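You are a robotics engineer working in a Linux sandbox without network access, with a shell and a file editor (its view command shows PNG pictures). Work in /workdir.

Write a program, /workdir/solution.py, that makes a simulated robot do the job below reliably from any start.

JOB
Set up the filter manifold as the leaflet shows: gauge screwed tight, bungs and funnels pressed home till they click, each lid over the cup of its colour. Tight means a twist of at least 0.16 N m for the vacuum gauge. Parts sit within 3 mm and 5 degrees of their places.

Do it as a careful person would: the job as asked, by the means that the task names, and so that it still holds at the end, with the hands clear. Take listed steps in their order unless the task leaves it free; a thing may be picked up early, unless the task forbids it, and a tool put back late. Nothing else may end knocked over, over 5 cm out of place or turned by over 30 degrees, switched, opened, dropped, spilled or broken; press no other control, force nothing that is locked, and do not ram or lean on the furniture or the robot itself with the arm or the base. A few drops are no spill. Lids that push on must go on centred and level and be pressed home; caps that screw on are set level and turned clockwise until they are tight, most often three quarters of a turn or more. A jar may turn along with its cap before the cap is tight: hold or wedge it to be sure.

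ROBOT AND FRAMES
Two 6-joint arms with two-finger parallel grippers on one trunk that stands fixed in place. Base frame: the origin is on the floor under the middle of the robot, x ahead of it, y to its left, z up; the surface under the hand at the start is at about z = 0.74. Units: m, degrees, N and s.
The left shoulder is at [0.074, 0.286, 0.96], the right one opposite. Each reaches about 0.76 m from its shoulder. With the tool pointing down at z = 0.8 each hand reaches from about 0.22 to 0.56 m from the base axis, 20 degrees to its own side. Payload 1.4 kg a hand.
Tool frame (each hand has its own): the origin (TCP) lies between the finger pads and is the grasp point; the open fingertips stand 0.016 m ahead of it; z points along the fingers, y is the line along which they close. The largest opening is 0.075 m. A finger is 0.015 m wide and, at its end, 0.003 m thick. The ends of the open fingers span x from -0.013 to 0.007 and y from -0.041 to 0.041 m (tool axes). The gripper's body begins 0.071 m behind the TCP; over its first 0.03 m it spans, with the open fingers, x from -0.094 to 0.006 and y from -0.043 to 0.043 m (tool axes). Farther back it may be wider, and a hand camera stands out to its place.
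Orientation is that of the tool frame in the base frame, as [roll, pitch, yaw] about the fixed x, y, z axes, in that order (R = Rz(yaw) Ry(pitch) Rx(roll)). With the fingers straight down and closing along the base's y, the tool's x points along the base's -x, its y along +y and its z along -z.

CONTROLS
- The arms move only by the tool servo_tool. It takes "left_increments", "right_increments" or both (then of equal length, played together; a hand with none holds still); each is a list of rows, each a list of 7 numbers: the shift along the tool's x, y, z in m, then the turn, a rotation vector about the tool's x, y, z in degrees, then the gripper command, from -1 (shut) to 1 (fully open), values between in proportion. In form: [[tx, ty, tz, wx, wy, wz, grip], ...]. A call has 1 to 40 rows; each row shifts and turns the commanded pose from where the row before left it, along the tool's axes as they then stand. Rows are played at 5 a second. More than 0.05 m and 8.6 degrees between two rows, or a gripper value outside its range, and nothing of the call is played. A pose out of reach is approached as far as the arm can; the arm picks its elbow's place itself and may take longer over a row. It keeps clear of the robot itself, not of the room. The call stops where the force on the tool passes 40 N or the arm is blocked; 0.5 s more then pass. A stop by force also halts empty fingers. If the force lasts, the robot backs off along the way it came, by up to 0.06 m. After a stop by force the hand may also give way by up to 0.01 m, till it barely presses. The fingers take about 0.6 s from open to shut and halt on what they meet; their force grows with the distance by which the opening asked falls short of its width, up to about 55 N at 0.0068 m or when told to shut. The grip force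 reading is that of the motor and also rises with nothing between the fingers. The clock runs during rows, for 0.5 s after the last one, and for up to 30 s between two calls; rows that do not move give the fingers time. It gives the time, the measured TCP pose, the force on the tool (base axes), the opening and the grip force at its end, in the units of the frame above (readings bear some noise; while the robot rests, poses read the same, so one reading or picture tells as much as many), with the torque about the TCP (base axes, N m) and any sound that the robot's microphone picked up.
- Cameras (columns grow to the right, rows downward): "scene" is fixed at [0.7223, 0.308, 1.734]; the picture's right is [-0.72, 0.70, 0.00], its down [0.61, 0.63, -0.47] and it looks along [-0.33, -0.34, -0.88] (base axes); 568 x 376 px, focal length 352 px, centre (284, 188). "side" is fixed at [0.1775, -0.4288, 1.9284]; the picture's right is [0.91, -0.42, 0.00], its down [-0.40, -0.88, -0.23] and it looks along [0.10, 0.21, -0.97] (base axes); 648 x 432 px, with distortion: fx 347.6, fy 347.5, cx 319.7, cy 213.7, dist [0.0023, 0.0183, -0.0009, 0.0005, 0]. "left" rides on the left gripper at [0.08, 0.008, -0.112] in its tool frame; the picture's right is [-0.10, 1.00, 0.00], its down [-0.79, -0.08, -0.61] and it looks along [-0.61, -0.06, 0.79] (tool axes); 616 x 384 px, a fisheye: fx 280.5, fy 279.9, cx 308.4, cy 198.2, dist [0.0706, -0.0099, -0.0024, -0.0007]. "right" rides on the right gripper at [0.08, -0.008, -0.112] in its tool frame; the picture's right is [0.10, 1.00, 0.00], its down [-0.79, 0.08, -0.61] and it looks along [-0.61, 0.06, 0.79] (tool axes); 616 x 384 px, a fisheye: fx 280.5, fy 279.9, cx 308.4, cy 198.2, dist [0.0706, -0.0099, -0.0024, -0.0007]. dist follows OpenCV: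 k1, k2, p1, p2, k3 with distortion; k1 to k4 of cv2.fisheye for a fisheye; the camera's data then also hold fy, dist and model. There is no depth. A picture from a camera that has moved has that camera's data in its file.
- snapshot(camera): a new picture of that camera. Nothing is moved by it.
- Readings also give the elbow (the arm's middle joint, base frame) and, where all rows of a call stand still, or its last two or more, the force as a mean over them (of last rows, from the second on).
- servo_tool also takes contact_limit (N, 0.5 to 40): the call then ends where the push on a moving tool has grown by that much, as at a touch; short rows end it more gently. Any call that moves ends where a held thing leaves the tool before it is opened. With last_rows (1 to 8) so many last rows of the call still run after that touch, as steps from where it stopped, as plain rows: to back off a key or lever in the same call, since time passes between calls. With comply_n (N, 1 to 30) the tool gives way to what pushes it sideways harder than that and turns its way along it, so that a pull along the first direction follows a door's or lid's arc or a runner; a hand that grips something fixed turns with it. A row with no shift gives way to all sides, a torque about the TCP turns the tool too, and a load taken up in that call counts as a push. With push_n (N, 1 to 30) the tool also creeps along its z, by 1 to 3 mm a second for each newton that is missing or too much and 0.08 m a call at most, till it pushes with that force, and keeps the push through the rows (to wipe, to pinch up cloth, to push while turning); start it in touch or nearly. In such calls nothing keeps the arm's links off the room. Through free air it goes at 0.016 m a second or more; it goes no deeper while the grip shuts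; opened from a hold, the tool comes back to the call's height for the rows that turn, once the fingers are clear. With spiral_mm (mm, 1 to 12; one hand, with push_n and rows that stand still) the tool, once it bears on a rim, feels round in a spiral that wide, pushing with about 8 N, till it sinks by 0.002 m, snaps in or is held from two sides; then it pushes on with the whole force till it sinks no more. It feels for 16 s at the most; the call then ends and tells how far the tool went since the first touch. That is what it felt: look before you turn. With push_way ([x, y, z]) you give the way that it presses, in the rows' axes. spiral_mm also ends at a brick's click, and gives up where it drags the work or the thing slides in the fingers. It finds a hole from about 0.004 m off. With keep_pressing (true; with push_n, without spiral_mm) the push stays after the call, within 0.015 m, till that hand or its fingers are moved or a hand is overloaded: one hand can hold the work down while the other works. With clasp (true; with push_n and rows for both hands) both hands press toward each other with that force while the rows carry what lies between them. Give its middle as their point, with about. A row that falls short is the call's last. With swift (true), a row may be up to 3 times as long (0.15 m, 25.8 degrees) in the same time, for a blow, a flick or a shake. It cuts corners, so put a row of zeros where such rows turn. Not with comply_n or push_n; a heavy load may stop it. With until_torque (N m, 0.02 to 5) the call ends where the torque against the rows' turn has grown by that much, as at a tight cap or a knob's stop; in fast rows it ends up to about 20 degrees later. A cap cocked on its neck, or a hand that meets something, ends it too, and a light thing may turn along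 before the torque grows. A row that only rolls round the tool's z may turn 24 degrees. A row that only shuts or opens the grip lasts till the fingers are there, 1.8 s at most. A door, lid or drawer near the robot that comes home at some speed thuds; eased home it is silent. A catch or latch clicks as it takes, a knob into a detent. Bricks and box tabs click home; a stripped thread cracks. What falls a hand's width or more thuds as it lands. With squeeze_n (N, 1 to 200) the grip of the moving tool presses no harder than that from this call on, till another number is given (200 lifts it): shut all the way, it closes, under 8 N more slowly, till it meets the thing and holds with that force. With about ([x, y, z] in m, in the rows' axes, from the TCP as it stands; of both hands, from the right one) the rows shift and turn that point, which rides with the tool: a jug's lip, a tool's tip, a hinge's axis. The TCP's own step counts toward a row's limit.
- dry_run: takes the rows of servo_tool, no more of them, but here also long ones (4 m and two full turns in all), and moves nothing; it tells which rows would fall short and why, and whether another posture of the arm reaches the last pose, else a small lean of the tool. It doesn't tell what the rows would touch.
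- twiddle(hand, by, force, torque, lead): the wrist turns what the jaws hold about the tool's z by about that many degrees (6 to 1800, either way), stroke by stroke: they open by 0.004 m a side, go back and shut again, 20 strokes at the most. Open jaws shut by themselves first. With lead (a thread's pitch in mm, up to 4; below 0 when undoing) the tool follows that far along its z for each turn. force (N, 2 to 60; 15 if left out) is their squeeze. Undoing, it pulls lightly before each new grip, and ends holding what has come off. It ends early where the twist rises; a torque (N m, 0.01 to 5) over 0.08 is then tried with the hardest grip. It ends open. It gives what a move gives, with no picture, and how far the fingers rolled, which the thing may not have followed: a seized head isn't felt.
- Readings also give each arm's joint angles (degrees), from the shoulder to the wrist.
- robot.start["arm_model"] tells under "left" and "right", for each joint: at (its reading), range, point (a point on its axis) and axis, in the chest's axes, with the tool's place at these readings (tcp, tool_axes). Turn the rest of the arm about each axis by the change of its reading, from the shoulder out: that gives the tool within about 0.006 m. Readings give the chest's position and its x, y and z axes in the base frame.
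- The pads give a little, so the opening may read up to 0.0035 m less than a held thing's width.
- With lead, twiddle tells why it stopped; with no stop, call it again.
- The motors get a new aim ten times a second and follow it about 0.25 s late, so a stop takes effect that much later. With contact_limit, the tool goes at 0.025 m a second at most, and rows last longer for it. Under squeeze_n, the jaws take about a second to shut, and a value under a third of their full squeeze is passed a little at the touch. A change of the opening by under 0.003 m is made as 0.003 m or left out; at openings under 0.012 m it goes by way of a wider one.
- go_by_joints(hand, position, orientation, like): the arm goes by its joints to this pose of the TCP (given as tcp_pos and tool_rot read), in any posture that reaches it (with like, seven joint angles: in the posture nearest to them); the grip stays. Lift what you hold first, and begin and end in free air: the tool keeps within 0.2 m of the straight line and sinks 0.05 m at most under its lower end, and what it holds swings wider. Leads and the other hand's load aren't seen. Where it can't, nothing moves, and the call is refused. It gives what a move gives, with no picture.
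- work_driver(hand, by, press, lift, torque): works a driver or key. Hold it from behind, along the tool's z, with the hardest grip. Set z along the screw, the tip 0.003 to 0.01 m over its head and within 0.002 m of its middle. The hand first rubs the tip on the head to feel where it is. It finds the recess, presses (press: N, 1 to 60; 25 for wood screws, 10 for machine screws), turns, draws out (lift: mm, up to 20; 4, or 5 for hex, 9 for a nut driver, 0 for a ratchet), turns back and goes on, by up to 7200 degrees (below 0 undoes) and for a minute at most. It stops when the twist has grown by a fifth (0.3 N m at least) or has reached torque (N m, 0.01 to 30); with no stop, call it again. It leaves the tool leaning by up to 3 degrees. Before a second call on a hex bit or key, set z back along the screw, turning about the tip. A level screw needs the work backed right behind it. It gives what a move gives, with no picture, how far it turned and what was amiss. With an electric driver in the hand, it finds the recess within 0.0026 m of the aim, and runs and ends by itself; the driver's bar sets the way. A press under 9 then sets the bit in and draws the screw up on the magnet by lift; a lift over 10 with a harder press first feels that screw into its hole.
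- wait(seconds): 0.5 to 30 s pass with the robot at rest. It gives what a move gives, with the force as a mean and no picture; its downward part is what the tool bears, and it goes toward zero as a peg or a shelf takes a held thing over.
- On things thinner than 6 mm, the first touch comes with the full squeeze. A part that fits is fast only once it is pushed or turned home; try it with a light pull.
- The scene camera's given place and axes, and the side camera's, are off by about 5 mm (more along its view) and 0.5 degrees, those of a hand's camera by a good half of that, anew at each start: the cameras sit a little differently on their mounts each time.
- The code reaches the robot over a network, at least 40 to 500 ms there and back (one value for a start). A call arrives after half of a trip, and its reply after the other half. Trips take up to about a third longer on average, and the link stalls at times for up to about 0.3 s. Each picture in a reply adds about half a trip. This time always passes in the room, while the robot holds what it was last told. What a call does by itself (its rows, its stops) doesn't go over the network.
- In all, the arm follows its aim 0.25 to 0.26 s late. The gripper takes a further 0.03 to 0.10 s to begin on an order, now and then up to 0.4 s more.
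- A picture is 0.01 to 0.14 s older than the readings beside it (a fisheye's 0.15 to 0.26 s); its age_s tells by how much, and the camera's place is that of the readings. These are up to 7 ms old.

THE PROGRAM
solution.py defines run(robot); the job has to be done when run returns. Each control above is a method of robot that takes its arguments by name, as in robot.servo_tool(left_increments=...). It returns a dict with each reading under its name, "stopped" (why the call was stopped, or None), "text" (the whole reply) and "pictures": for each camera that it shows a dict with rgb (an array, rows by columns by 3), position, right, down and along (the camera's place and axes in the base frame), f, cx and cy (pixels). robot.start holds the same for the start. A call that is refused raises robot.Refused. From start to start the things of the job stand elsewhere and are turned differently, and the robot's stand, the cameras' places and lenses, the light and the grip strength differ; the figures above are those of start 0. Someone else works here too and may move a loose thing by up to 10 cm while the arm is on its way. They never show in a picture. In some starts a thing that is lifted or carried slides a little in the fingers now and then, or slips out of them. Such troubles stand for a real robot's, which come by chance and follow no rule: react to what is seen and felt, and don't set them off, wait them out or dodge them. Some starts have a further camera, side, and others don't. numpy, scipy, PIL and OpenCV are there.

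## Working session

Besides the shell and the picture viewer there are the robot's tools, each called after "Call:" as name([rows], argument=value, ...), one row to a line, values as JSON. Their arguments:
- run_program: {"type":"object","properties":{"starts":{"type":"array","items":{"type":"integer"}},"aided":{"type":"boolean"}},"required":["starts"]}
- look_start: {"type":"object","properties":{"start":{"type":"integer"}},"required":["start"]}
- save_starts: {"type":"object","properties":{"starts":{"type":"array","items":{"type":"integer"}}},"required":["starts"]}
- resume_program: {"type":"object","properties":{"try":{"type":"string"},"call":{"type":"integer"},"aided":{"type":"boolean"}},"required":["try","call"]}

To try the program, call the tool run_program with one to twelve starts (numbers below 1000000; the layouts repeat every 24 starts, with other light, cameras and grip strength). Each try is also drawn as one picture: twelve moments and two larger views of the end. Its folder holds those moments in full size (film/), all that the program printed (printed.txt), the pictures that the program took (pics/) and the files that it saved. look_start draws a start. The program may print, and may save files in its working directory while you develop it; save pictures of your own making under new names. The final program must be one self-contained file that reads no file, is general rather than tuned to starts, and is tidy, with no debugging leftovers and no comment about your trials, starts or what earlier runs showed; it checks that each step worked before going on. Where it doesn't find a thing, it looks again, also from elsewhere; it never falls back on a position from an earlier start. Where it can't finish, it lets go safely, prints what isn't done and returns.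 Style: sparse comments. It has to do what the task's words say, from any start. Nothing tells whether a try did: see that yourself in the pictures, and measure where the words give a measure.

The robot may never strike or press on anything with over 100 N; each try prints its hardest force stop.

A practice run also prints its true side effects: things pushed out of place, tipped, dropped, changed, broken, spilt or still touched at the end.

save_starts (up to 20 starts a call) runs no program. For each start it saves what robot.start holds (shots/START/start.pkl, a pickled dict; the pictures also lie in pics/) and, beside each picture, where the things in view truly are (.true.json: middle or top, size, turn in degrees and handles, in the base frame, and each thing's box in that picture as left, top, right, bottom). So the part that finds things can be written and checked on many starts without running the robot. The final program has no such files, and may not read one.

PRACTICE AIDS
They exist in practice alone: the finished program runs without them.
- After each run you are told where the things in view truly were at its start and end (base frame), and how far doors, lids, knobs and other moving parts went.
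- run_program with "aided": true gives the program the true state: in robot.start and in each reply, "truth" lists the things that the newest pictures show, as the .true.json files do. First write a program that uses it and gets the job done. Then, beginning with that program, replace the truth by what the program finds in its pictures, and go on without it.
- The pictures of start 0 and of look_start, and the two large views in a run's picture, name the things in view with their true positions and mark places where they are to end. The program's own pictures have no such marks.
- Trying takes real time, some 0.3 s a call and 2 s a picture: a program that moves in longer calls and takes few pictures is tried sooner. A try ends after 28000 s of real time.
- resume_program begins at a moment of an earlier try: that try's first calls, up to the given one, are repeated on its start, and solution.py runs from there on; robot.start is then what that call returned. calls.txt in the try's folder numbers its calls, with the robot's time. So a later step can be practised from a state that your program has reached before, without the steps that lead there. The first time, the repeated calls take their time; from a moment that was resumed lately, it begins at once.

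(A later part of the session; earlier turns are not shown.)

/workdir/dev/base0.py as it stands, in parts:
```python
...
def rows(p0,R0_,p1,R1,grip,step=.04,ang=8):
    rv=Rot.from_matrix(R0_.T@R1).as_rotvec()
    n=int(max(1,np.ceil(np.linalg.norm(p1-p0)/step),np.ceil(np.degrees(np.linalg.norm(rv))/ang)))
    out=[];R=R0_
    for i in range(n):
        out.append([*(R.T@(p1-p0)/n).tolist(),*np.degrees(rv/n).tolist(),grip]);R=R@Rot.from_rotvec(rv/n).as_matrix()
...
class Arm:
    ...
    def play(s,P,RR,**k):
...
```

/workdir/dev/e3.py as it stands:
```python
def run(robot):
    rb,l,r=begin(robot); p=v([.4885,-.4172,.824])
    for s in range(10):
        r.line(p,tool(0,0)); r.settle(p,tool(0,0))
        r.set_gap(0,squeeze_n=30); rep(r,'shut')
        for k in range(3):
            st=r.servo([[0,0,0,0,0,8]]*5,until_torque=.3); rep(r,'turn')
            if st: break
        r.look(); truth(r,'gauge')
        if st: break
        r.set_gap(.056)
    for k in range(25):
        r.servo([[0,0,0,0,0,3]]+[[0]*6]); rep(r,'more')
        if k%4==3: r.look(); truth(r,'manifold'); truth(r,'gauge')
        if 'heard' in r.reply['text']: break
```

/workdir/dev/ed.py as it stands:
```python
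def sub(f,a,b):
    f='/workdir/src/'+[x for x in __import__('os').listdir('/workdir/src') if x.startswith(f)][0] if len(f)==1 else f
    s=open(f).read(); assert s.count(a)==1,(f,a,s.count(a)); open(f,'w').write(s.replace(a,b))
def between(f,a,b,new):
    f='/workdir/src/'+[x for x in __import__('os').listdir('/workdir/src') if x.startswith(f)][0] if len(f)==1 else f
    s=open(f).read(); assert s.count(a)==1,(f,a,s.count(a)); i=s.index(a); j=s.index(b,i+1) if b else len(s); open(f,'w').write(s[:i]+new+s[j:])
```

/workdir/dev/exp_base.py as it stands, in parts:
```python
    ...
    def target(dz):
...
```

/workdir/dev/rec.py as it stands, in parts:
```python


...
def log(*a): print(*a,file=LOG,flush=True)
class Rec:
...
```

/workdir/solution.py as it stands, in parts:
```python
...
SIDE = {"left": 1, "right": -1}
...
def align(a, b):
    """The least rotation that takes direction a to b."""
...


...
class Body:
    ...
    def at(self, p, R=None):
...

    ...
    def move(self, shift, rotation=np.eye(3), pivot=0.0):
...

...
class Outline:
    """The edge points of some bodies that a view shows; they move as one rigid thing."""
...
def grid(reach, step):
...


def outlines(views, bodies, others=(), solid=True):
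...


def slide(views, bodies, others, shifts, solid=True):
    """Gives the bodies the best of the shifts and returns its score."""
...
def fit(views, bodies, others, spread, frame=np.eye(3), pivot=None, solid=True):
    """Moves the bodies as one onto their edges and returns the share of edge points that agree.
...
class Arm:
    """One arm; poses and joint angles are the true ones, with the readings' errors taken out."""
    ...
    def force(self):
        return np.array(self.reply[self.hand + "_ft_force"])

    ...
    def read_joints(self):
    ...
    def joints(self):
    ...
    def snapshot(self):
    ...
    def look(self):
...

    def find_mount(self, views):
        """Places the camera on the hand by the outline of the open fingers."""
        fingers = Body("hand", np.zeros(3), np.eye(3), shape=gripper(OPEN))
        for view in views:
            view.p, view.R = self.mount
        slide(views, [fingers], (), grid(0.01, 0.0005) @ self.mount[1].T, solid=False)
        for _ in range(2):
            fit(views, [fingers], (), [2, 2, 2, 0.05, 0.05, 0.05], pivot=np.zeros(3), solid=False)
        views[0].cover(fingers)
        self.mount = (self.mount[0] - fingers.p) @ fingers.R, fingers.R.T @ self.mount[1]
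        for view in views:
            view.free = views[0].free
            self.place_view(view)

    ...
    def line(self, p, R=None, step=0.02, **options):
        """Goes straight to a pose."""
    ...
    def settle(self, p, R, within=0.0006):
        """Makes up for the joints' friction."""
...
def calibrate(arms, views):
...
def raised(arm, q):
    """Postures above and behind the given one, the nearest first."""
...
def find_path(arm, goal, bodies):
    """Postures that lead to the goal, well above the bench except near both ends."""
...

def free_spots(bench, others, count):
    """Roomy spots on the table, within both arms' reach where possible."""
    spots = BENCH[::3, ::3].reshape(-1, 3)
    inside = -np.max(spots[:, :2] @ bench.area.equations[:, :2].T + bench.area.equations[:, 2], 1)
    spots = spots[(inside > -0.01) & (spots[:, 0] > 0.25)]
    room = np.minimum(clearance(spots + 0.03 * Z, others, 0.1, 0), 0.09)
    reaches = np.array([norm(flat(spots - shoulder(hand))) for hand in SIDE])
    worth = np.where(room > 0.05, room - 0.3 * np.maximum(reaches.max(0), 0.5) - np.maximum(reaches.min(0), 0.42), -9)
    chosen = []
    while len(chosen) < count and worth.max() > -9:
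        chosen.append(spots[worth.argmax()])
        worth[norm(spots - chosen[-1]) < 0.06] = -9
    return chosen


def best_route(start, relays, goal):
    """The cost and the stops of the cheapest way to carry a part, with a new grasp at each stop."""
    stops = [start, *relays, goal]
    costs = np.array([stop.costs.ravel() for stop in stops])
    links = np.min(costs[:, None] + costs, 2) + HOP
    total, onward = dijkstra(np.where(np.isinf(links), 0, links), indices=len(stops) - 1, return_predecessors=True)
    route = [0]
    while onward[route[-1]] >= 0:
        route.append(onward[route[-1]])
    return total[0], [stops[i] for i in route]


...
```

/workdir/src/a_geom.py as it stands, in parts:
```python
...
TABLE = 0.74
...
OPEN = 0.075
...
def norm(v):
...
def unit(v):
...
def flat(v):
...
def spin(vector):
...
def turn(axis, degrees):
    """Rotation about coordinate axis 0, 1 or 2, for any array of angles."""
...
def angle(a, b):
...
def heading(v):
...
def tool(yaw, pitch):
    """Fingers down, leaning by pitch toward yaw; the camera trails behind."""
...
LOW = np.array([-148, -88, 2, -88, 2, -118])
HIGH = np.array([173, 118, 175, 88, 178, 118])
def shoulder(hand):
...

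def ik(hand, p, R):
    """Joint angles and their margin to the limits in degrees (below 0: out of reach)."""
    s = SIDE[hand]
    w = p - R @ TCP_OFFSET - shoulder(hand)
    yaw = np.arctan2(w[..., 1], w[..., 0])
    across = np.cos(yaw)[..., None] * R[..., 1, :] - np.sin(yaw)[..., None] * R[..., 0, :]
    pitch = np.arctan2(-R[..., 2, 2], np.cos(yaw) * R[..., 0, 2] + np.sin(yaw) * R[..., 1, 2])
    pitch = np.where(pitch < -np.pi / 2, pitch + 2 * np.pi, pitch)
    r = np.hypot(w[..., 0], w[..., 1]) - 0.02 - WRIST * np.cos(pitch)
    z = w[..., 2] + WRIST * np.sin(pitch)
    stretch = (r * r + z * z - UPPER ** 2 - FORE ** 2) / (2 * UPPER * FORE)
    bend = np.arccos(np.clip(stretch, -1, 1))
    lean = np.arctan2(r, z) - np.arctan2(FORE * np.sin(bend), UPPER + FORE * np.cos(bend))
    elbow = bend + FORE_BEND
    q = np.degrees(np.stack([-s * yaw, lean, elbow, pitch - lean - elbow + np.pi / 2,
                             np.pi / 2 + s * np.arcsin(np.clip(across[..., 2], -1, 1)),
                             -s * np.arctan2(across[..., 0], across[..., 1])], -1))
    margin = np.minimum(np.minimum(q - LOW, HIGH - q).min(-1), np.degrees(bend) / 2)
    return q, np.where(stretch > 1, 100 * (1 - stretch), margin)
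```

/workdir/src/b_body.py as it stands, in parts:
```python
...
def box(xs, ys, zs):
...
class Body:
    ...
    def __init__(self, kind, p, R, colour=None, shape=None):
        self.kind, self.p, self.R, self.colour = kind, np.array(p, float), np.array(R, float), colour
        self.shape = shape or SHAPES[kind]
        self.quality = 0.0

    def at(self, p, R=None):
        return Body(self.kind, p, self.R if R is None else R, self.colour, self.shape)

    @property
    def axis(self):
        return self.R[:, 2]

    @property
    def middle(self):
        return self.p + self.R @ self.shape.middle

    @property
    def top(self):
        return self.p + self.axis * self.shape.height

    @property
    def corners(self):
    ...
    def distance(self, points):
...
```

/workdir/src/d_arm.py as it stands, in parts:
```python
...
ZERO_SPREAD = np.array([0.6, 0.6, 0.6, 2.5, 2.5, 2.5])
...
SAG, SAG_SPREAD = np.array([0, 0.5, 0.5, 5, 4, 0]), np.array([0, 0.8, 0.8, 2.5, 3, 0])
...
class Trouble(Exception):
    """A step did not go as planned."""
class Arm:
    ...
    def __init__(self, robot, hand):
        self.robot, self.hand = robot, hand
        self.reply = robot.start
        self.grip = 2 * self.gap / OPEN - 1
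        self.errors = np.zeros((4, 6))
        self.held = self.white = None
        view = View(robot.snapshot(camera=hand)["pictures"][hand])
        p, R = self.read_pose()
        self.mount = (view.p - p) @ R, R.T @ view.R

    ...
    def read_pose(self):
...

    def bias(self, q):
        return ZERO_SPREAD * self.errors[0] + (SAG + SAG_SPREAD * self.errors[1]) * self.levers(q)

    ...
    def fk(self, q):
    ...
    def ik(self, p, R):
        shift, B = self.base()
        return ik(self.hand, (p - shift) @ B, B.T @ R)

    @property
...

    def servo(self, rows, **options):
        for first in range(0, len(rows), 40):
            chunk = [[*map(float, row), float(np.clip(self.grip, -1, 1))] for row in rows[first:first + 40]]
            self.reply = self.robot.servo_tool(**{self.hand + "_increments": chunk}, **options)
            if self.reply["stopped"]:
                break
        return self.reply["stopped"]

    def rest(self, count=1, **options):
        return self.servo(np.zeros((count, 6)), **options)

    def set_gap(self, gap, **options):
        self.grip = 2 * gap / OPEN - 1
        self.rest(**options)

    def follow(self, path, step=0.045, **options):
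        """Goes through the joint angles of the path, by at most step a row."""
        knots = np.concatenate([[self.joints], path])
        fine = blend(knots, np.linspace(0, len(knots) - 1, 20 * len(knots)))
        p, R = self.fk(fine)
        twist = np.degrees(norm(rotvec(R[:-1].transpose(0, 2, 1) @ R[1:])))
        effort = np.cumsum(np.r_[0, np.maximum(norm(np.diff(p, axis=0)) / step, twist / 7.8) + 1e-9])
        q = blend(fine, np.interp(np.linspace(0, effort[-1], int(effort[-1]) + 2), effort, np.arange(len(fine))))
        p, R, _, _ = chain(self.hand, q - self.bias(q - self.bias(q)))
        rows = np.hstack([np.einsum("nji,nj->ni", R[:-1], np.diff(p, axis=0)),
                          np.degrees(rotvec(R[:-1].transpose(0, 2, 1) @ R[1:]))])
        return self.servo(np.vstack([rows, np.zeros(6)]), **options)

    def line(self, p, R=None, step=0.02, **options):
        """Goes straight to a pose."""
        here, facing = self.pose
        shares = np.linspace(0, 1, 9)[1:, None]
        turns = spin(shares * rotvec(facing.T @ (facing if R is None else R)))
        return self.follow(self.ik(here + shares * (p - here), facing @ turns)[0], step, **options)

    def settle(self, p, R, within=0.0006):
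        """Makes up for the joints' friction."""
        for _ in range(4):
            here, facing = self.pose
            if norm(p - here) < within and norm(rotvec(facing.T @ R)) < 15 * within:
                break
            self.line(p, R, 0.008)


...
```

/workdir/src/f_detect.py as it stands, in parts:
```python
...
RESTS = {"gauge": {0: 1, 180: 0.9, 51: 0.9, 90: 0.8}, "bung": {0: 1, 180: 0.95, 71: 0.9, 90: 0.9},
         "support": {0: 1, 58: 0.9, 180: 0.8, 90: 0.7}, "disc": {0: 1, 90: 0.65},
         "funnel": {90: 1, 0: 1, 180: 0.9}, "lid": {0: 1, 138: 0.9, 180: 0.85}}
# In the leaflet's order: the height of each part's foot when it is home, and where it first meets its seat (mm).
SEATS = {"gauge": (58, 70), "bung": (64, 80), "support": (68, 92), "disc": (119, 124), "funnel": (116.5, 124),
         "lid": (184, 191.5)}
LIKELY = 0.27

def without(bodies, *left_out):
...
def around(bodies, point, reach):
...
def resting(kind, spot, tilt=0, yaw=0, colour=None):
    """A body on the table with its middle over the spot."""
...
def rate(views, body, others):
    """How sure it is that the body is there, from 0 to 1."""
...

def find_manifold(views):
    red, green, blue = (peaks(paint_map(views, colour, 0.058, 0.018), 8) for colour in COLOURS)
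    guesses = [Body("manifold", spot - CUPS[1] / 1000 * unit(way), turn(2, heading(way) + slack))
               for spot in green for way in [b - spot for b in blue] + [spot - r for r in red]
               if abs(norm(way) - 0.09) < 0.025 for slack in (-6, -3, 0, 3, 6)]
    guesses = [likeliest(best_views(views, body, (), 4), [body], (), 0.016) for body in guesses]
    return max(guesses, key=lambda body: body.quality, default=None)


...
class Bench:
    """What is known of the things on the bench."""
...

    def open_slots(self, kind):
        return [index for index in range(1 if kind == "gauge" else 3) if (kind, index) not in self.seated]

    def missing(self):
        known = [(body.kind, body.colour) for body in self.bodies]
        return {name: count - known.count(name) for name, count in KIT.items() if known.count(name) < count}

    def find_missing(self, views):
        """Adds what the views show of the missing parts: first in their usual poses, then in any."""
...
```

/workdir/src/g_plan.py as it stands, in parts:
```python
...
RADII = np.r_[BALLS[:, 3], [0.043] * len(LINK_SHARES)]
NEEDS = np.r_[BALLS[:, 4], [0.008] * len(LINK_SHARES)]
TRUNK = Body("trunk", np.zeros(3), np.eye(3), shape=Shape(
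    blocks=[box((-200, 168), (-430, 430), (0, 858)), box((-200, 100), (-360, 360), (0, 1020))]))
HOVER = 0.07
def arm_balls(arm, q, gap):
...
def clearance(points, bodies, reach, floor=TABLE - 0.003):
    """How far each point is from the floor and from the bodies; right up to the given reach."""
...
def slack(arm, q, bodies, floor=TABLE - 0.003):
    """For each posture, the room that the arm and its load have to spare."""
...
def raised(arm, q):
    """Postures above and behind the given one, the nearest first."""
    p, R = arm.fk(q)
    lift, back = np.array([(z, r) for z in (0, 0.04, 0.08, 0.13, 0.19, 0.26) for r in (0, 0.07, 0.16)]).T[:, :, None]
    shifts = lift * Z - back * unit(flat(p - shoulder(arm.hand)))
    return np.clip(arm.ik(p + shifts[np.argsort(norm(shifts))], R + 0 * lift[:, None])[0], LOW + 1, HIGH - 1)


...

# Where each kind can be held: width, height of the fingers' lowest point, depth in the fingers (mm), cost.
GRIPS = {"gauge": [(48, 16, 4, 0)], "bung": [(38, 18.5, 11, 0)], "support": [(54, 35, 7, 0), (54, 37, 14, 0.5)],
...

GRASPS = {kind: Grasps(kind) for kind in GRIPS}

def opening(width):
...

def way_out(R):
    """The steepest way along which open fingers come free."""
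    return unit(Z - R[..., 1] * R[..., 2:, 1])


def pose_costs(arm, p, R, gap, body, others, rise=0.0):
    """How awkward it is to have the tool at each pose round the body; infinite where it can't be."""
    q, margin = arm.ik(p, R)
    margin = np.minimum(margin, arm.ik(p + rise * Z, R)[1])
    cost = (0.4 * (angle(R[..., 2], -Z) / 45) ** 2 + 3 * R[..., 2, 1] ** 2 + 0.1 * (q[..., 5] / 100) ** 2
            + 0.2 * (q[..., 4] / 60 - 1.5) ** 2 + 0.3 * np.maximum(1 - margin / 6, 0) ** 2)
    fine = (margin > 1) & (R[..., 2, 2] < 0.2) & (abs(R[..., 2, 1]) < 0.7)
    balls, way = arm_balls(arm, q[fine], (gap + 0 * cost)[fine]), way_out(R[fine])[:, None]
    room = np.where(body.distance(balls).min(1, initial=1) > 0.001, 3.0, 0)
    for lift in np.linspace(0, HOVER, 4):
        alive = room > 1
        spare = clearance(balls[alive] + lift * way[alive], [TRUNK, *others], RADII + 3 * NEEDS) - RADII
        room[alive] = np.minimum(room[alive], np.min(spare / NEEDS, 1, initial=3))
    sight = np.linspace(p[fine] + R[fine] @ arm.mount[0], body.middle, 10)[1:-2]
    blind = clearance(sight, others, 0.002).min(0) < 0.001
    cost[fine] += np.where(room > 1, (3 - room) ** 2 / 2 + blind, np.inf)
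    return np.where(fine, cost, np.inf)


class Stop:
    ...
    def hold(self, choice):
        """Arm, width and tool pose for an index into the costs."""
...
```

```bash
cd /workdir && python - <<'EOF'
exec(open('dev/ed.py').read())
sub('a','def ik(hand, p, R):','def ik(hand, p, R, zero=0.0):')
sub('a','np.minimum(q - LOW, HIGH - q).min(-1), np.degrees(bend) / 2)','np.minimum(q - zero - LOW, HIGH + zero - q).min(-1), np.degrees(bend) / 2 - 4)')
sub('d','''        return ik(self.hand, (p - shift) @ B, B.T @ R)
''','''        return ik(self.hand, (p - shift) @ B, B.T @ R, self.zero)

    def reach(self, p, R):
        """Joint angles for a pose, with the tool leaning outward if it has to."""
        leans = spin(np.outer(np.radians(np.arange(45)), np.cross(unit(flat(p - shoulder(self.hand))), Z)))
        q, margin = self.ik(p, leans @ R)
        return q[np.argmax(np.minimum(margin, 0.8))]
''')
sub('d','''    def bias(self, q):
        return ZERO_SPREAD * self.errors[0] + (SAG''','''    @property
    def zero(self):
        return ZERO_SPREAD * self.errors[0]

    def bias(self, q):
        return self.zero + (SAG''')
sub('d','''        self.held = self.white = None
''','''        self.held = self.white = None
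        self.heard = ""
''')
between('d','    def servo(self','    def follow(','''    def servo(self, rows, **options):
        """Plays the rows and tells whether the torque asked for ended them."""
        for first in range(0, len(rows), 40):
            chunk = [[*map(float, row), float(np.clip(self.grip, -1, 1))] for row in rows[first:first + 40]]
            self.reply = self.robot.servo_tool(**{self.hand + "_increments": chunk}, **options)
            self.heard += str(self.reply.get("heard") or "")
            stopped = self.reply["stopped"]
            if stopped and "torque grew" in stopped:
                return True
            if stopped:
                raise Trouble(stopped)
        return False

    def set_gap(self, gap, **options):
        self.grip = 2 * gap / OPEN - 1
        self.servo(np.zeros((2, 6)), **options)

    def pressing(self, force):
        return {"push_n": force, "push_way": (-self.read_pose()[1][2]).tolist()}

    def press(self, force, seconds):
        self.servo(np.zeros((round(5 * seconds), 6)), **self.pressing(force))

''')
sub('d','''        return self.follow(self.ik(here + shares * (p - here), facing @ turns)[0], step, **options)''','''        return self.follow(list(map(self.reach, here + shares * (p - here), facing @ turns)), step, **options)''')
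sub('d','''        """Makes up for the joints' friction."""
''','''        """Makes up for the joints' friction."""
        R = self.fk(self.reach(p, R))[1]
''')
sub('g','''box((-200, 168), (-430, 430), (0, 858)), box((-200, 100), (-360, 360), (0, 1020))''','''box((-200, 172), (-440, 440), (798, 880)), box((-200, 110), (-360, 360), (0, 1020))''')
sub('g','''    return np.clip(arm.ik(p + shifts[np.argsort(norm(shifts))], R + 0 * lift[:, None])[0], LOW + 1, HIGH - 1)''','''    postures = arm.ik(p + shifts[np.argsort(norm(shifts))], R + 0 * lift[:, None])[0]
    return np.clip(postures, LOW + arm.zero + 1, HIGH + arm.zero - 1)''')
between('g','def way_out(R):','def pose_costs','''def way_out(p, R):
    """The way along which open fingers come free: upward, and away from the robot's beam."""
    up = Z + X * np.clip((0.22 - p[..., :1]) / 0.04, 0, 1)
    return unit(up - R[..., 1] * np.sum(up * R[..., 1], -1, keepdims=True))


''')
sub('g','way_out(R[fine])','way_out(p[fine], R[fine])')
between('g','# Where each kind can be held','GRASPS = {','''# Where each kind can be held: width, height of the fingers' lowest point and depth in the fingers (mm),
# the tool's roll and a cost.
GRIPS = {"gauge": [(48, 16, 4, 0, 0)], "bung": [(38, 18.5, 11, 0, 0)], "disc": [(40, 1.5, 12, 0, 0)],
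         "support": [(54, 35, 7, 0, 0), (54, 37, 14, 0, 0.5)]
         + [(54, 37, depth, roll, abs(roll) / 30 + depth / 12) for roll in (-40, -24, 24, 40) for depth in (12, 19)],
         "funnel": [(55.5, 45, 0, 0, 0), (55.5, 30, 0, 0, 0.1), (55.5, 58, 8, 0, 0.4), (55.5, 4, 8, 0, 1)],
         "lid": [(17.5, 13, 8, 0, 0), (58, 2, 10, 0, 1)]}
HOP = 1.5


class Grasps:
    """Tool poses in a part's frame: one row for each grip and lean, one column for each heading."""

    def __init__(self, kind):
        width, floor, depth, roll, self.cost, lean = np.transpose(
            [(*grip, lean) for grip in GRIPS[kind] for lean in np.arange(-180, 180, 6)])
        height = floor + (16 - depth) * abs(np.cos(np.radians(lean))) + 6 * abs(np.sin(np.radians(lean)))
        self.width = width / 1000
        self.R = tool(np.arange(0, 360, 12), lean[:, None]) @ turn(2, roll[:, None])
        self.p = (height[:, None, None] * Z - depth[:, None, None] * self.R[..., 2]) / 1000


''')
EOF
export OMP_NUM_THREADS=1 OPENBLAS_NUM_THREADS=1; python dev/simplan.py 2 11 12 & python dev/simplan.py 18 5 19; wait
```

```text
2 47s bun:r24>24=2.8 fun:l24>24r30>60=4.1
11 38s fun:l49>48r42>48=6.2 fun:r12>78=2.8 fun:l24>66=3.4
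18 85s sup:r60>60=6.1[2.4/2.4 r0.739] sup:r54>54=5.1[1.8/1.8 r0.704] dis:r48>48=3.2 fun:r17>78=3.4 fun:r12>78=2.9 lid:l30>30r6>6=3.4
5 49s bun:l0>0r0>0=3.0 sup:r60>60=4.7[1.8/1.8 r0.705] fun:l43>42r36>54=5.8 fun:r13>84=3.8
12 70s sup:r66>13r22>36=8.3[3.7/3.7 r0.748] dis:=inf[inf/inf r0.719] fun:l17>78=2.9 fun:r27>78=4.0 lid:l18>18r18>18=3.3
19 38s sup:r60>60=3.8[1.5/1.5 r0.714] dis:r42>42=3.6 fun:l36>90=6.0
```

```bash
cd /workdir && python - <<'EOF'
exec(open('dev/ed.py').read())
between('g','def clearance(','def slack(','''def clearance(points, bodies, reach, floor=TABLE - 0.003):
    """How far each point is from the floor and from the bodies; right up to the given reach."""
    least = (points[..., 2] - floor).ravel()
    reach, spots = np.broadcast_to(reach, points.shape[:-1]).ravel(), points.reshape(-1, 3)
    low, high = np.float32(spots.T - reach).copy(), np.float32(spots.T + reach).copy()
    for body in bodies:
        corners = np.float32(body.corners)[:, :, None]
        near = np.nonzero(np.all((high > corners.min(0)) & (low < corners.max(0)), 0))[0]
        if len(near):
            least[near] = np.minimum(least[near], body.distance(spots[near]))
    return least.reshape(points.shape[:-1])


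''')
between('g','def pose_costs(','    def hold(self','''def posture_costs(arm, p, R, rise=0.0):
    """How awkward each tool pose is for the arm; infinite where it is out of reach."""
    q, margin = arm.ik(p, R)
    margin = np.minimum(margin, arm.ik(p + rise * Z, R)[1])
    cost = (0.4 * (angle(R[..., 2], -Z) / 45) ** 2 + 3 * R[..., 2, 1] ** 2 + 0.1 * (q[..., 5] / 100) ** 2
            + 0.2 * (q[..., 4] / 60 - 1.5) ** 2 + 0.3 * np.maximum(1 - margin / 6, 0) ** 2)
    return np.where((margin > 1) & (R[..., 2, 2] < 0.2) & (abs(R[..., 2, 1]) < 0.7), cost, np.inf)


def room_costs(arm, p, R, gap, body, others):
    """How cramped the hand is at each pose round the body, and on its way there."""
    balls, way = arm_balls(arm, arm.ik(p, R)[0], gap), way_out(p, R)[:, None]
    others, room = around(others, body.p, 0.3), np.full(len(p), 3.0)
    for lift in np.linspace(0, HOVER, 4):
        alive = room > 1
        spare = clearance(balls[alive] + lift * way[alive], [TRUNK, *others], RADII + 3 * NEEDS) - RADII
        room[alive] = np.minimum(room[alive], np.min(spare / NEEDS, 1, initial=3))
    room[clearance(balls, [body], 0.002).min(1) < 0.001] = 0
    blind = clearance(np.linspace(p + R @ arm.mount[0], body.middle, 10)[1:-2], others, 0.002).min(0) < 0.001
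    return np.where(room > 1, (3 - room) ** 2 / 2 + blind, np.inf)


class Stop:
    """A part at one pose, with each arm's best way to hold it there by each grasp."""

    def __init__(self, arms, body, others, rise=0.0):
        self.arms, self.body, self.grasps = arms, body, GRASPS[body.kind]
        frame = turn(2, heading(body.axis)) @ turn(1, angle(body.axis, Z))
        self.p, self.R = body.p + self.grasps.p @ frame.T, frame @ self.grasps.R
        costs = np.full((len(arms), *self.p.shape[:2]), np.inf)
        for arm, cost in zip(arms, costs):
            least = posture_costs(arm, self.p, self.R, rise)
            rank = least.argsort(1).argsort(1)
            for first, last in ((0, 1), (1, 5), (5, 99)):
                todo = np.nonzero((rank >= first) & (rank < last) & (least < cost.min(1, keepdims=True) - 0.05))
                gaps = opening(self.grasps.width[todo[0]])
                cost[todo] = least[todo] + room_costs(arm, self.p[todo], self.R[todo], gaps, body, others)
        self.costs, self.headings = costs.min(2) + self.grasps.cost / 2, costs.argmin(2)

''')
EOF
export OMP_NUM_THREADS=1 OPENBLAS_NUM_THREADS=1; python dev/simplan.py 2 11 12 & python -m cProfile -s tottime dev/simplan.py 18 | head -20; wait
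```

```text
         531532 function calls (516586 primitive calls) in 0.576 seconds

   Ordered by: internal time

   ncalls  tottime  percall  cumtime  percall filename:lineno(function)
    77/74    0.115    0.001    0.117    0.002 {built-in method _imp.create_dynamic}
      398    0.041    0.000    0.041    0.000 {built-in method marshal.loads}
       47    0.020    0.000    0.020    0.000 {built-in method builtins.compile}
      787    0.018    0.000    0.018    0.000 {method 'read' of '_io.BufferedReader' objects}
    77/58    0.011    0.000    0.052    0.001 {built-in method _imp.exec_dynamic}
  695/110    0.008    0.000    0.023    0.000 _parser.py:511(_parse)
  627/589    0.008    0.000    0.029    0.000 {built-in method builtins.__build_class__}
      239    0.007    0.000    0.007    0.000 {built-in method builtins.eval}
     2304    0.007    0.000    0.007    0.000 {built-in method posix.stat}
      398    0.007    0.000    0.049    0.000 <frozen importlib._bootstrap_external>:779(_compile_bytecode)
      788    0.007    0.000    0.007    0.000 {built-in method _io.open_code}
 1283/110    0.006    0.000    0.015    0.000 _compiler.py:37(_compile)
56333/55020    0.006    0.000    0.007    0.000 {built-in method builtins.len}
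      980    0.006    0.000    0.025    0.000 <frozen importlib._bootstrap_external>:1621(find_spec)
  1228/14    0.005    0.000    0.529    0.038 <frozen importlib._bootstrap>:480(_call_with_frames_removed)
2 7s bun:r24>24=2.8 fun:l24>24r30>60=4.1
11 6s fun:l49>48r42>48=6.2 fun:r12>78=2.8 fun:l24>66=3.4
12 9s sup:r66>13r22>36=8.3[3.7/3.7 r0.748] dis:=inf[inf/inf r0.719] fun:l17>78=2.9 fun:r27>78=4.0 lid:l18>18r18>18=3.3
```

```bash
cd /workdir && python - <<'EOF'
exec(open('dev/ed.py').read())
between('f',"# In the leaflet's order",'LIKELY =','''# In the leaflet's order: the height of each part's foot when it is home, when it has surely entered,
# and when it first meets its seat (mm).
SEATS = {"gauge": (58, 66.5, 70), "bung": (64, 73, 80), "support": (68, 74, 92), "disc": (119, 127, 124),
         "funnel": (116.5, 120.5, 124), "lid": (184, 187.7, 191.5)}
PLACES = [(kind, index) for kind in SEATS for index in range(1 if kind == "gauge" else 3)]
''')
between('f','    def open_slots','    def missing','''    def open_places(self, kind):
        return [place for place in PLACES if place[0] == kind and place not in self.seated]

''')
open('src/f_detect.py','a').write('''
    def refit(self, view, part, reach):
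        """Moves a loose part to where the view shows it, and tells how sure that is."""
        others = around(without(self.bodies, part), part.middle, 0.2)
        on_table = part.corners[:, 2].min() < TABLE + 0.004
        slide([view], [part], others, grid(reach, max(0.001, reach / 12)))
        fit([view], [part], others, [5, 5, 0.3, 0, 0, 10] if on_table else [3, 3, 1, 3, 3, 10])
        return rate([view], part, others)

    def review(self, view):
        """Forgets the loose parts that the view should show but doesn't."""
        for part in around(self.loose, view.p, 0.3):
            shown = outlines([view], [part], without(self.bodies, part))
            if shown and len(shown[0].points) > 0.9 * shown[0].possible:
                if self.refit(view, part.at(part.p), 0.008) < 0.6 * LIKELY:
                    self.loose.remove(part)

    def register(self, view, place, covers):
        """Moves the manifold to where the view shows it, best of all near one place."""
        self.manifold.p[2], self.manifold.R = TABLE, turn(2, heading(self.manifold.R[:, 0]))
        firm = [body for body in self.assembly if body.kind in ("manifold", "bung")]
        covers = covers + self.loose + [body for body in self.assembly if body.kind not in ("manifold", "bung")]
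        slide([view], firm, covers, grid(0.008, 0.001))
        return fit([view], firm, covers, [3, 3, 1.5, 0.15, 0.15, 1], pivot=self.slot(*place).p)

    def sight(self, view, place, covers):
        """A part at its place as the view shows that place; supports and funnels sit with some play."""
        if self.register(view, place, covers) < 0.3:
            raise Trouble("the manifold is not where it was")
        slot = self.slot(*place)
        carrier = {"disc": "support", "funnel": "support", "lid": "funnel"}.get(slot.kind)
        if carrier:
            beneath = self.slot(carrier, place[1])
            seat = (slot.p - beneath.p) @ beneath.R
            covers = covers + [self.slot(*other) for other in self.seated if other != (carrier, place[1])]
            slide([view], [beneath], covers, grid(0.003, 0.001))
            if fit([view], [beneath], covers, [2, 2, 0.3, 0.7, 0.7, 0], pivot=slot.p) < 0.3:
                raise Trouble(f"a {carrier} is not where it was")
            slot.p = beneath.p + beneath.R @ seat
        return slot
''')
between('g','def best_route(',None,'''def best_route(start, relays, goal, direct=True):
    """The cost and the stops of the cheapest way to carry a part, with a new grasp at each stop."""
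    stops = [start, *relays, goal]
    costs = np.array([stop.costs.ravel() for stop in stops])
    links = np.nan_to_num(np.min(costs[:, None] + costs, 2) + HOP, posinf=0)
    links[-1, 0] *= direct
    total, onward = dijkstra(links, indices=len(stops) - 1, return_predecessors=True)
    route = [0]
    while onward[route[-1]] >= 0:
        route.append(onward[route[-1]])
    return total[0], [stops[i] for i in route]


def find_route(bench, start, goal, direct=True):
    """The direct way if it is easy, else one by way of the table."""
    part, relays = start.body, []
    others = without(bench.bodies, part) + [bench.slot(*place) for place in PLACES if place not in bench.seated]
    cost, route = best_route(start, relays, goal, direct)
    lying = [(tilt, yaw) for tilt in RESTS[part.kind] if tilt % 180 for yaw in range(0, 360, 30)]
    for enough, count, poses in ((2 * HOP + 0.3, 6, [(0, 0)]), (3 * HOP + 1, 3, lying[:12])):
        if cost > enough:
            relays += [Stop(start.arms, resting(part.kind, spot, *pose, part.colour), others)
                       for spot in free_spots(bench, others, count) for pose in poses]
            cost, route = best_route(start, relays, goal, direct)
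    return cost, route
''')
sub('d','''    def find_mount(self''','''    @property
    def load(self):
        p, R = self.pose
        return self.held.at(p + R @ self.held.p, R @ self.held.R)

    def hold(self, body):
        p, R = self.pose
        self.held = body.at((body.p - p) @ R, R.T @ body.R)

    def check_load(self, view):
        """The held part as the view shows it; it may have slid in the fingers."""
        p, R = self.pose
        load = self.load
        slide([view], [load], (), grid(0.012, 0.001)[:, [0, 2, 1]] @ R.T)
        load.quality = fit([view], [load], (), [2, 0.5, 2, 1, 3, 1], R, p)
        return load

    def bringing(self, target, R, shift):
        """The tool pose, turned much like R, that puts the held part at a shift from the target."""
        R = align(R @ self.held.axis, target.axis) @ R
        return target.p + shift - R @ self.held.p, R

    def find_mount(self''')
EOF
cat > src/h_work.py <<'EOF'


# ---------------------------------------------------------------- the job

# Viewpoints round each shoulder: bearing, radius, height, and the tool's yaw and pitch.
SURVEY = {
    "left": ((10, 0.26, 0.95, 0, -5), (8, 0.47, 0.94, -10, 12), (-14, 0.52, 0.97, 0, 24), (-10, 0.40, 0.94, -75, 5),
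             (-35, 0.50, 0.93, 10, 55), (-38, 0.49, 0.96, 0, 18), (-55, 0.42, 0.94, 70, 8), (-30, 0.35, 0.95, 0, 0),
             (-50, 0.25, 0.96, 0, -3)),
    "right": ((45, 0.25, 0.96, 0, -3), (42, 0.40, 0.94, -70, 5), (25, 0.50, 0.97, 0, 22), (10, 0.36, 0.95, 0, 0),
              (0, 0.48, 0.93, 0, 55), (-2, 0.50, 0.97, 0, 22), (-24, 0.56, 0.96, 0, 26), (-35, 0.44, 0.93, 75, 5),
              (-47, 0.54, 0.97, 0, 25), (-28, 0.35, 0.95, 0, 0), (-60, 0.35, 0.97, 0, 3), (-15, 0.23, 0.96, 0, -3))}
GENTLE, FIRM = 20, 40
TIGHT = 0.3


def posture(arm, bearing, radius, z, yaw, pitch):
    return arm.ik(flat(shoulder(arm.hand)) + turn(2, bearing) @ [radius, 0, z], tool(bearing + yaw, pitch))[0]


def parked(arm):
    return posture(arm, 49 * SIDE[arm.hand], 0.27, 1.02, 0, 14)


def rise(kind):
    return (SEATS[kind][2] - SEATS[kind][0]) / 1000


class Job:
    """One arm works at a time while the other stays parked."""

    def __init__(self, robot):
        self.arms = [Arm(robot, hand) for hand in SIDE]
        self.arm, self.bench, self.done = self.arms[-1], None, []

    def survey(self):
        views = []
        self.arm.follow([parked(self.arm)])
        for arm in self.arms:
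            for viewpoint in SURVEY[arm.hand]:
                arm.follow([posture(arm, *viewpoint)])
                views.append(arm.snapshot())
            arm.follow([parked(arm)])
        self.bench = Bench(views, calibrate(self.arms, views))

    def use(self, arm):
        if arm is not self.arm:
            self.travel(parked(self.arm))
            self.arm = arm

    def travel(self, goal):
        self.arm.follow(find_path(self.arm, goal, self.bench.bodies), 0.03 if self.arm.held else 0.04)

    def search(self):
        """Looks over the bench until no part is missing, beginning near the hand."""
        here, views = self.arm.pose[0], []
        points = [(arm, posture(arm, *viewpoint)) for arm in self.arms for viewpoint in SURVEY[arm.hand]]
        for arm, q in sorted(points, key=lambda s: norm(s[0].fk(s[1])[0] - here) + 0.2 * (s[0] is not self.arm)):
            self.use(arm)
            arm.grip = 1
            postures = raised(arm, q)
            self.travel(postures[np.argmax(np.minimum(slack(arm, postures, self.bench.bodies), 0.028))])
            views.append(arm.look())
            self.bench.review(views[-1])
            if len(views) > 1:
                self.bench.find_missing(views)
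            if not self.bench.missing():
                return

    def close_on(self, arm, width, p, R, body, locate, squeeze):
        """Grasps a body at a planned pose, which follows the body as each new view locates it."""
        self.use(arm)
        arm.grip = 2 * opening(width) / OPEN - 1
        way, middle, axis = way_out(p, R), body.middle, body.axis
        self.travel(arm.reach(p + HOVER * way, R))
        for lift in (0.03, 0):
            body = locate(arm.look())
            if norm(body.middle - middle) > 0.012:
                raise Trouble(f"a {body.kind} has moved")
            swing = align(axis, body.axis)
            pose = body.middle + swing @ (p - middle) + lift * way, swing @ R
            arm.line(*pose, 0.012)
        arm.settle(*pose, 0.001)
        arm.set_gap(0, squeeze_n=squeeze)
        if abs(arm.gap - width) > 0.005:
            arm.set_gap(0)
        if not -0.007 < arm.gap - width < 0.005:
            arm.set_gap(opening(width))
            raise Trouble(f"the fingers missed a {body.kind}")
        return body

    def let_go(self):
        arm = self.arm
        arm.held = None
        arm.set_gap(opening(arm.gap))
        p, R = arm.pose
        arm.line(p + HOVER * way_out(p, R), step=0.015)

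    def pick(self, part, arm, width, p, R):
        def locate(view):
            if self.bench.refit(view, part, 0.015) < 0.6 * LIKELY:
                self.bench.loose.remove(part)
                raise Trouble(f"a {part.kind} is not where it was")
            return part

        self.close_on(arm, width, p, R, part, locate, GENTLE)
        p, R = arm.pose
        part.move(R[:, 1] * ((p - part.middle) @ R[:, 1]))
        fit([arm.look()], [part], (), [2, 2, 0.3, 1, 1, 3], pivot=p)
        self.bench.loose.remove(part)
        arm.hold(part)
        arm.line(p + HOVER * way_out(p, R), step=0.015)

    def set_down(self, target, R):
        arm = self.arm
        way = way_out(*arm.bringing(target, R, 0))
        self.travel(arm.reach(*arm.bringing(target, R, HOVER * way)))
        arm.check_load(arm.look())
        arm.line(*arm.bringing(target, R, 0.008 * way), 0.015)
        arm.settle(*arm.bringing(target, R, 0.004 * Z), 0.002)
        arm.press(2, 1.2)
        self.bench.loose.append(target)
        self.let_go()

    def insert(self, place, R):
        arm, kind = self.arm, place[0]
        self.travel(arm.reach(*arm.bringing(self.bench.slot(*place), R, (rise(kind) + 0.035) * Z)))
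        for lift in (0.01, 0.005):
            view = arm.look()
            slot = self.bench.sight(view, place, [arm.check_load(view)])
            arm.line(*arm.bringing(slot, R, (rise(kind) + lift) * Z), 0.01)
        # A single view is least sure of the distance, so a part that rides on the rim is tried nearer and farther.
        frame = turn(2, heading(slot.p - view.p))
        for offset in ((0, 0), (2.5, 0), (-2.5, 0), (0, 2), (0, -2), (5, 0), (-5, 0)):
            arm.settle(*arm.bringing(slot, R, frame @ [*offset, 4] / 1000 + rise(kind) * Z))
            arm.press(3, 1 + rise(kind) / 0.014)
            if arm.load.p[2] - self.bench.manifold.p[2] < SEATS[kind][1] / 1000:
                self.bench.seated.append(place)
                return
        raise Trouble(f"a {kind} would not go in")

    def click(self):
        self.arm.heard = ""
        for force in (10, 18, 25, 30):
            self.arm.press(force, 1.2)
            if "snap" in self.arm.heard:
                return True
        return False

    def carry(self, start, stop, place=None):
        choice = np.argmin(start.costs + stop.costs)
        R = stop.hold(choice)[3]
        self.pick(start.body, *start.hold(choice))
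        try:
            if not place:
                return self.set_down(stop.body, R)
            self.insert(place, R)
        except Trouble:
            self.arm.set_gap(0)
            if self.arm.held and self.arm.gap > 0.008:
                self.arm.line(self.arm.pose[0] + 0.03 * Z)
                self.set_down(start.body, start.hold(choice)[3])
            raise
        if place[0] in ("bung", "funnel") and angle(R[:, 2], -Z) < 25:
            self.arm.set_gap(0, squeeze_n=FIRM)
            self.done += [place] * self.click()
        self.let_go()

    def regrasp(self, place, arm, width, p, R, height):
        def locate(view):
            slot = self.bench.sight(view, place, [])
            return slot.at(slot.p + height * Z)

        slot = self.bench.slot(*place)
        return self.close_on(arm, width, p, R, slot.at(slot.p + height * Z), locate, FIRM)

    def neighbours(self, place):
        return self.bench.fixed + self.bench.loose + [self.bench.manifold] + [
            self.bench.slot(*other) for other in self.bench.seated if other != place]

    def press_home(self, place):
        slot = self.bench.slot(*place)
        stop = Stop(self.arms, slot.at(slot.p + 0.002 * Z), self.neighbours(place))
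        self.regrasp(place, *stop.hold(stop.costs.argmin()), 0.002)
        clicked = self.click()
        self.let_go()
        return clicked

    def screw(self, place):
        gauge = self.bench.slot(*place)
        gauge.move(0.003 * Z)
        width, grip_at = GRIPS["gauge"][0][0] / 1000, 0.028 * Z
        arm, frames = longest_stroke(self.arms, gauge, grip_at, opening(width), self.neighbours(place))
        p = self.regrasp(place, arm, width, gauge.p + grip_at, frames[0], 0.003).p + grip_at
        stroke, stops = arm.ik(p + 0 * frames[:, 0], frames)[0], 0
        for _ in range(int(2600 / (STROKE_STEP * len(frames))) + 2):
            stops = stops + 1 if arm.follow(stroke[1:], until_torque=TIGHT, **arm.pressing(3)) else 0
            if stops == 2:
                break
            arm.set_gap(opening(width))
            arm.follow(stroke[norm(stroke - arm.joints).argmin()::-1])
            arm.settle(p, frames[0], 0.001)
            arm.set_gap(0)
        self.let_go()
        return stops == 2

    def inspect(self, place):
        """A seated part as a new view shows it, and its place."""
        view = self.arm.look()
        slot = self.bench.sight(view, place, [])
        part = slot.at(slot.p)
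        slide([view], [part], self.neighbours(place), grid(0.004, 0.001))
        part.quality = fit([view], [part], self.neighbours(place), [2, 2, 2, 4, 4, 0])
        return part, slot

    def secure(self, place):
        kind = place[0]
        if kind == "gauge" and not self.screw(place):
            raise Trouble("the gauge did not come tight")
        if kind in ("bung", "funnel") and not self.press_home(place):
            raise Trouble(f"a {kind} did not click")
        self.inspect(place)
        self.done.append(place)

    def start_of(self, part):
        return Stop(self.arms, part, without(self.bench.bodies, part))

    def goal_of(self, place):
        return Stop(self.arms, self.bench.slot(*place), self.bench.bodies, rise(place[0]) + 0.005)

    def make_room(self):
        """Moves a part out of a spot that the growing stacks would shut off; tells whether there was one."""
        bench, order = self.bench, list(SEATS)
        for part in around(bench.loose, bench.manifold.middle, 0.3):
            step = order.index(part.kind)
            later = [body for body in without(bench.loose, part) if order.index(body.kind) >= step]
            stacks = [bench.slot(*place) for place in PLACES if order.index(place[0]) <= step]
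            then = Stop(self.arms, part, bench.fixed + [bench.manifold] + stacks + later).costs.min()
            if then > HOP and self.start_of(part).costs.min() + HOP < then:
                goal = self.goal_of(bench.open_places(part.kind)[0])
                cost, route = find_route(bench, self.start_of(part), goal, direct=False)
                if np.isfinite(cost):
                    self.carry(*route[:2])
                    return True
        return False

    def bring(self, kind):
        """Takes the most awkward part of this kind to its place, or a step nearer."""
        goals = {place: self.goal_of(place) for place in self.bench.open_places(kind)}
        starts = [self.start_of(part) for part in self.bench.loose if part.kind == kind]
        for start in sorted(starts, key=lambda stop: -stop.costs.min()):
            place = min((place for place in goals if goals[place].body.colour == start.body.colour),
                        key=lambda place: best_route(start, [], goals[place])[0] - 2 * goals[place].costs.min())
            cost, route = find_route(self.bench, start, goals[place])
            if np.isfinite(cost):
                return self.carry(*route[:2], place if len(route) == 2 else None)
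        raise Trouble(f"no {kind} can be reached")

    def work(self):
        self.survey()
        troubles = 0
        for kind in SEATS:
            roomy = False
            while any(place[0] == kind and place not in self.done for place in PLACES):
                try:
                    waiting = without(self.bench.seated, *self.done)
                    if self.bench.missing():
                        self.search()
                    if waiting:
                        self.secure(waiting[0])
                    elif not roomy:
                        roomy = not self.make_room()
                    else:
                        self.bring(kind)
                except Trouble:
                    self.let_go()
                    troubles += 1
                    if troubles > 8:
                        raise
        self.travel(parked(self.arm))


def run(robot):
    Job(robot).work()
EOF
python - <<'EOF'
exec(open('/workdir/dev/ed.py').read())
sub('g','def free_spots(','''def longest_stroke(arms, body, grip_at, gap, others):
    """The arm and the tool frames that turn an upright part farthest clockwise in one grasp."""
    strokes = []
    for arm, lean in ((arm, lean) for arm in arms for lean in (0, 12, 24, 36)):
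        R = tool(heading(body.p - shoulder(arm.hand)) + np.arange(108, -109, -STROKE_STEP), lean)
        p = np.tile(body.p + grip_at, (len(R), 1))
        bad = np.isinf(posture_costs(arm, p, R)) | (room_costs(arm, p, R, gap, body, others, blindness=0) > 0.3)
        for run in np.split(np.arange(len(R)), np.nonzero(bad)[0]):
            strokes.append((np.sum(~bad[run]) / (1 + lean / 8), arm, R[run[~bad[run]]]))
    _, arm, frames = max(strokes, key=lambda stroke: stroke[0])
    if len(frames) < 6:
        raise Trouble(f"no room to turn the {body.kind}")
    return arm, frames


def free_spots(''')
sub('g','def room_costs(arm, p, R, gap, body, others):','def room_costs(arm, p, R, gap, body, others, blindness=1):')
sub('g','/ 2 + blind,','/ 2 + blindness * blind,')
sub('g','HOP = 1.5\n','HOP = 1.5\nSTROKE_STEP = 6\n')
EOF
cat > dev/hook.py <<'EOF'


# dev hooks
import traceback, os
cv2.setNumThreads(1)
RB=None; JOB=None
def mm(x): return ' '.join('%.1f'%(1e3*k) for k in np.ravel(x))
def L(*a): log('%d %.0f'%(RB.n,RB.last['time']),*a)
def tr(kind,p):
    T=[t for t in RB.truth or [] if kind in t['name'] and (kind=='lid' or 'lid' not in t['name'])]
    t=min(T,key=lambda t:norm(t['centre']-p),default=None)
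    return t if t and (kind=='manifold' or norm(t['centre']-p)<.04) else None
def rel(b):
    """true minus believed place of b, relative to the manifold, in the frame along/across the view"""
    t,m,M=tr(b.kind,b.middle),tr('manifold',b.p),JOB.bench.manifold
    if not(t and m): return ''
    e=M.R@(turn(2,m['yaw']).T@np.subtract(t['centre'],m['centre'])-(b.middle-M.middle)@M.R); p,R=JOB.arm.pose
    return 'ERR '+mm(e@turn(2,heading(b.p-p-R@JOB.arm.mount[0])))+' tilt %s'%t['tilt']
def show(view,bodies,tag):
    im=cv2.resize(view.rgb[...,::-1],None,fx=2,fy=2,interpolation=cv2.INTER_CUBIC)
    for b in bodies:
        for u in Outline(view,[b],without(bodies,b)).pixels: cv2.circle(im,tuple(((u*2+.5)*16).round().astype(int).tolist()),14,(255,0,255),-1,cv2.LINE_AA,4)
    cv2.imwrite('fit_%03d_%s.jpg'%(RB.n,tag),im[20:660,300:940][::-1,::-1])
def wrap(cls,name,before=None,after=None):
    f=getattr(cls,name)
    def g(*a,**k):
        s=before(*a,**k) if before else None
        r=f(*a,**k)
        if after: after(r,s,*a,**k)
        return r
    setattr(cls,name,g)
def state(a): p,R=a.pose; return 'p %s F %s M %s gap %.1f %s'%(mm(p),a.reply[a.hand+'_ft_force'],a.reply[a.hand+'_moment'],a.gap*1e3,a.reply.get('heard') or '')
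def desc(b): return '%s %s at %s tilt %.0f'%(b.colour or '',b.kind,mm(b.middle),angle(b.axis,Z))
def hd(s,c): a,w,p,R=s.hold(c); q=a.ik(p,R)[0]; return 'pitch %.0f roll %.0f cost %.1f'%(angle(R[:,2],-Z),q[5],s.costs.flat[c])
def b_carry(j,a,b,place=None): c=np.argmin(a.costs+b.costs); L('CARRY',a.hold(c)[0].hand,desc(a.body),hd(a,c),'->',place or desc(b.body),hd(b,c),'grip',GRIPS[a.body.kind][c%a.costs.shape[1]//60],'cpu %.0f'%_time.process_time())
wrap(Job,'carry',b_carry)
wrap(Trouble,'__init__',lambda s,m:L('TROUBLE',m,state(JOB.arm)))
wrap(Job,'survey',None,lambda r,s,j:(L('SURVEY',j.bench.missing()),pickle.dump(([(a.errors,a.mount,a.white) for a in j.arms]),open('cal.pkl','wb'))))
wrap(Job,'search',lambda j:L('SEARCH',j.bench.missing()),lambda r,s,j:L(' found',desc(j.bench.loose[-1]) if j.bench.loose else '',j.bench.missing()))
wrap(Bench,'refit',lambda B,w,b,r:b.middle,lambda q,s,B,w,b,r:(L('  refit',b.kind,mm(b.middle-s),'q %.2f'%q),q<.3 and show(w,[b],'refit')))
wrap(Bench,'register',lambda B,*a:B.manifold.middle,lambda q,s,B,*a:setattr(RB,'reg','M %s q %.2f'%(mm(B.manifold.middle-s*[1,1,0]-.78*Z),q)))
wrap(Bench,'sight',None,lambda r,s,B,w,pl,cov:(L('  sight',RB.reg,'play',mm(r.p-B.slot(*pl).p),*([rel(JOB.arm.load),'|',rel(cov[0])] if cov else [])),show(w,B.assembly+cov,'sight')))
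wrap(Arm,'check_load',lambda a,w:a.load,lambda r,s,a,w:L('  load',mm(a.held.middle),'shift',mm((r.middle-s.middle)@a.pose[1]),'turn %.1f q %.2f'%(angle(r.axis,s.axis),r.quality)))
wrap(Arm,'press',None,lambda r,s,a,f,t:L('  press',f,state(a),'foot '+mm(a.load.p[2]-JOB.bench.manifold.p[2]) if a.held else ''))
wrap(Arm,'settle',lambda *a:RB.n,lambda r,s,a,p,R,w=0:norm(a.pose[0]-p)>.0012 and L('  settle',RB.n-s,'left',mm(a.pose[0]-p)))
wrap(Job,'close_on',None,lambda r,s,j,*a:L('  shut',state(j.arm)))
def a_servo(r,s,a,rows,**k):
    if 'until_torque' in k: L('  stroke',r,'q6 %.0f'%a.joints[5],state(a))
    if 'reach' in a.reply['text']: L('  REACH',[l for l in a.reply['text'].splitlines() if 'reach' in l][0][-110:],a.read_joints().round())
    if a.reply.get('heard') and 'push_n' not in k: L('  HEARD',a.reply['heard'])
wrap(Arm,'servo',None,a_servo)
def a_inspect(r,s,j,pl):
    b,sl=r; L(' INSPECT',pl,mm(b.middle-sl.middle),'tilt %.1f q %.2f'%(angle(b.axis,Z),b.quality),'true',rel(j.bench.slot(*pl)))
wrap(Job,'inspect',None,a_inspect)
def save(j,*a): pickle.dump((j.bench,j.done,j.arm.hand,[(a.errors,a.mount,a.white,a.grip) for a in j.arms]),open('state_%03d.pkl'%RB.n,'wb')) if False else None
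def run(robot):
    global RB,JOB
    RB=Rec(robot); JOB=Job(RB)
    try: JOB.work(); L('DONE cpu %.0f'%_time.process_time())
    except Exception: L('FAILED',traceback.format_exc()); print('failed')
EOF
cat > build.sh <<'EOF'
cd /workdir; cat src/*.py dev/rec.py dev/hook.py $1 > solution.py; python -c "import solution" && python -m pyflakes solution.py 2>/dev/null
EOF
sh build.sh; grep -n "kind_of\|def tr" solution.py | head -3
```

```text
1416:    def travel(self, goal):
1678:def tr(kind,p):
```

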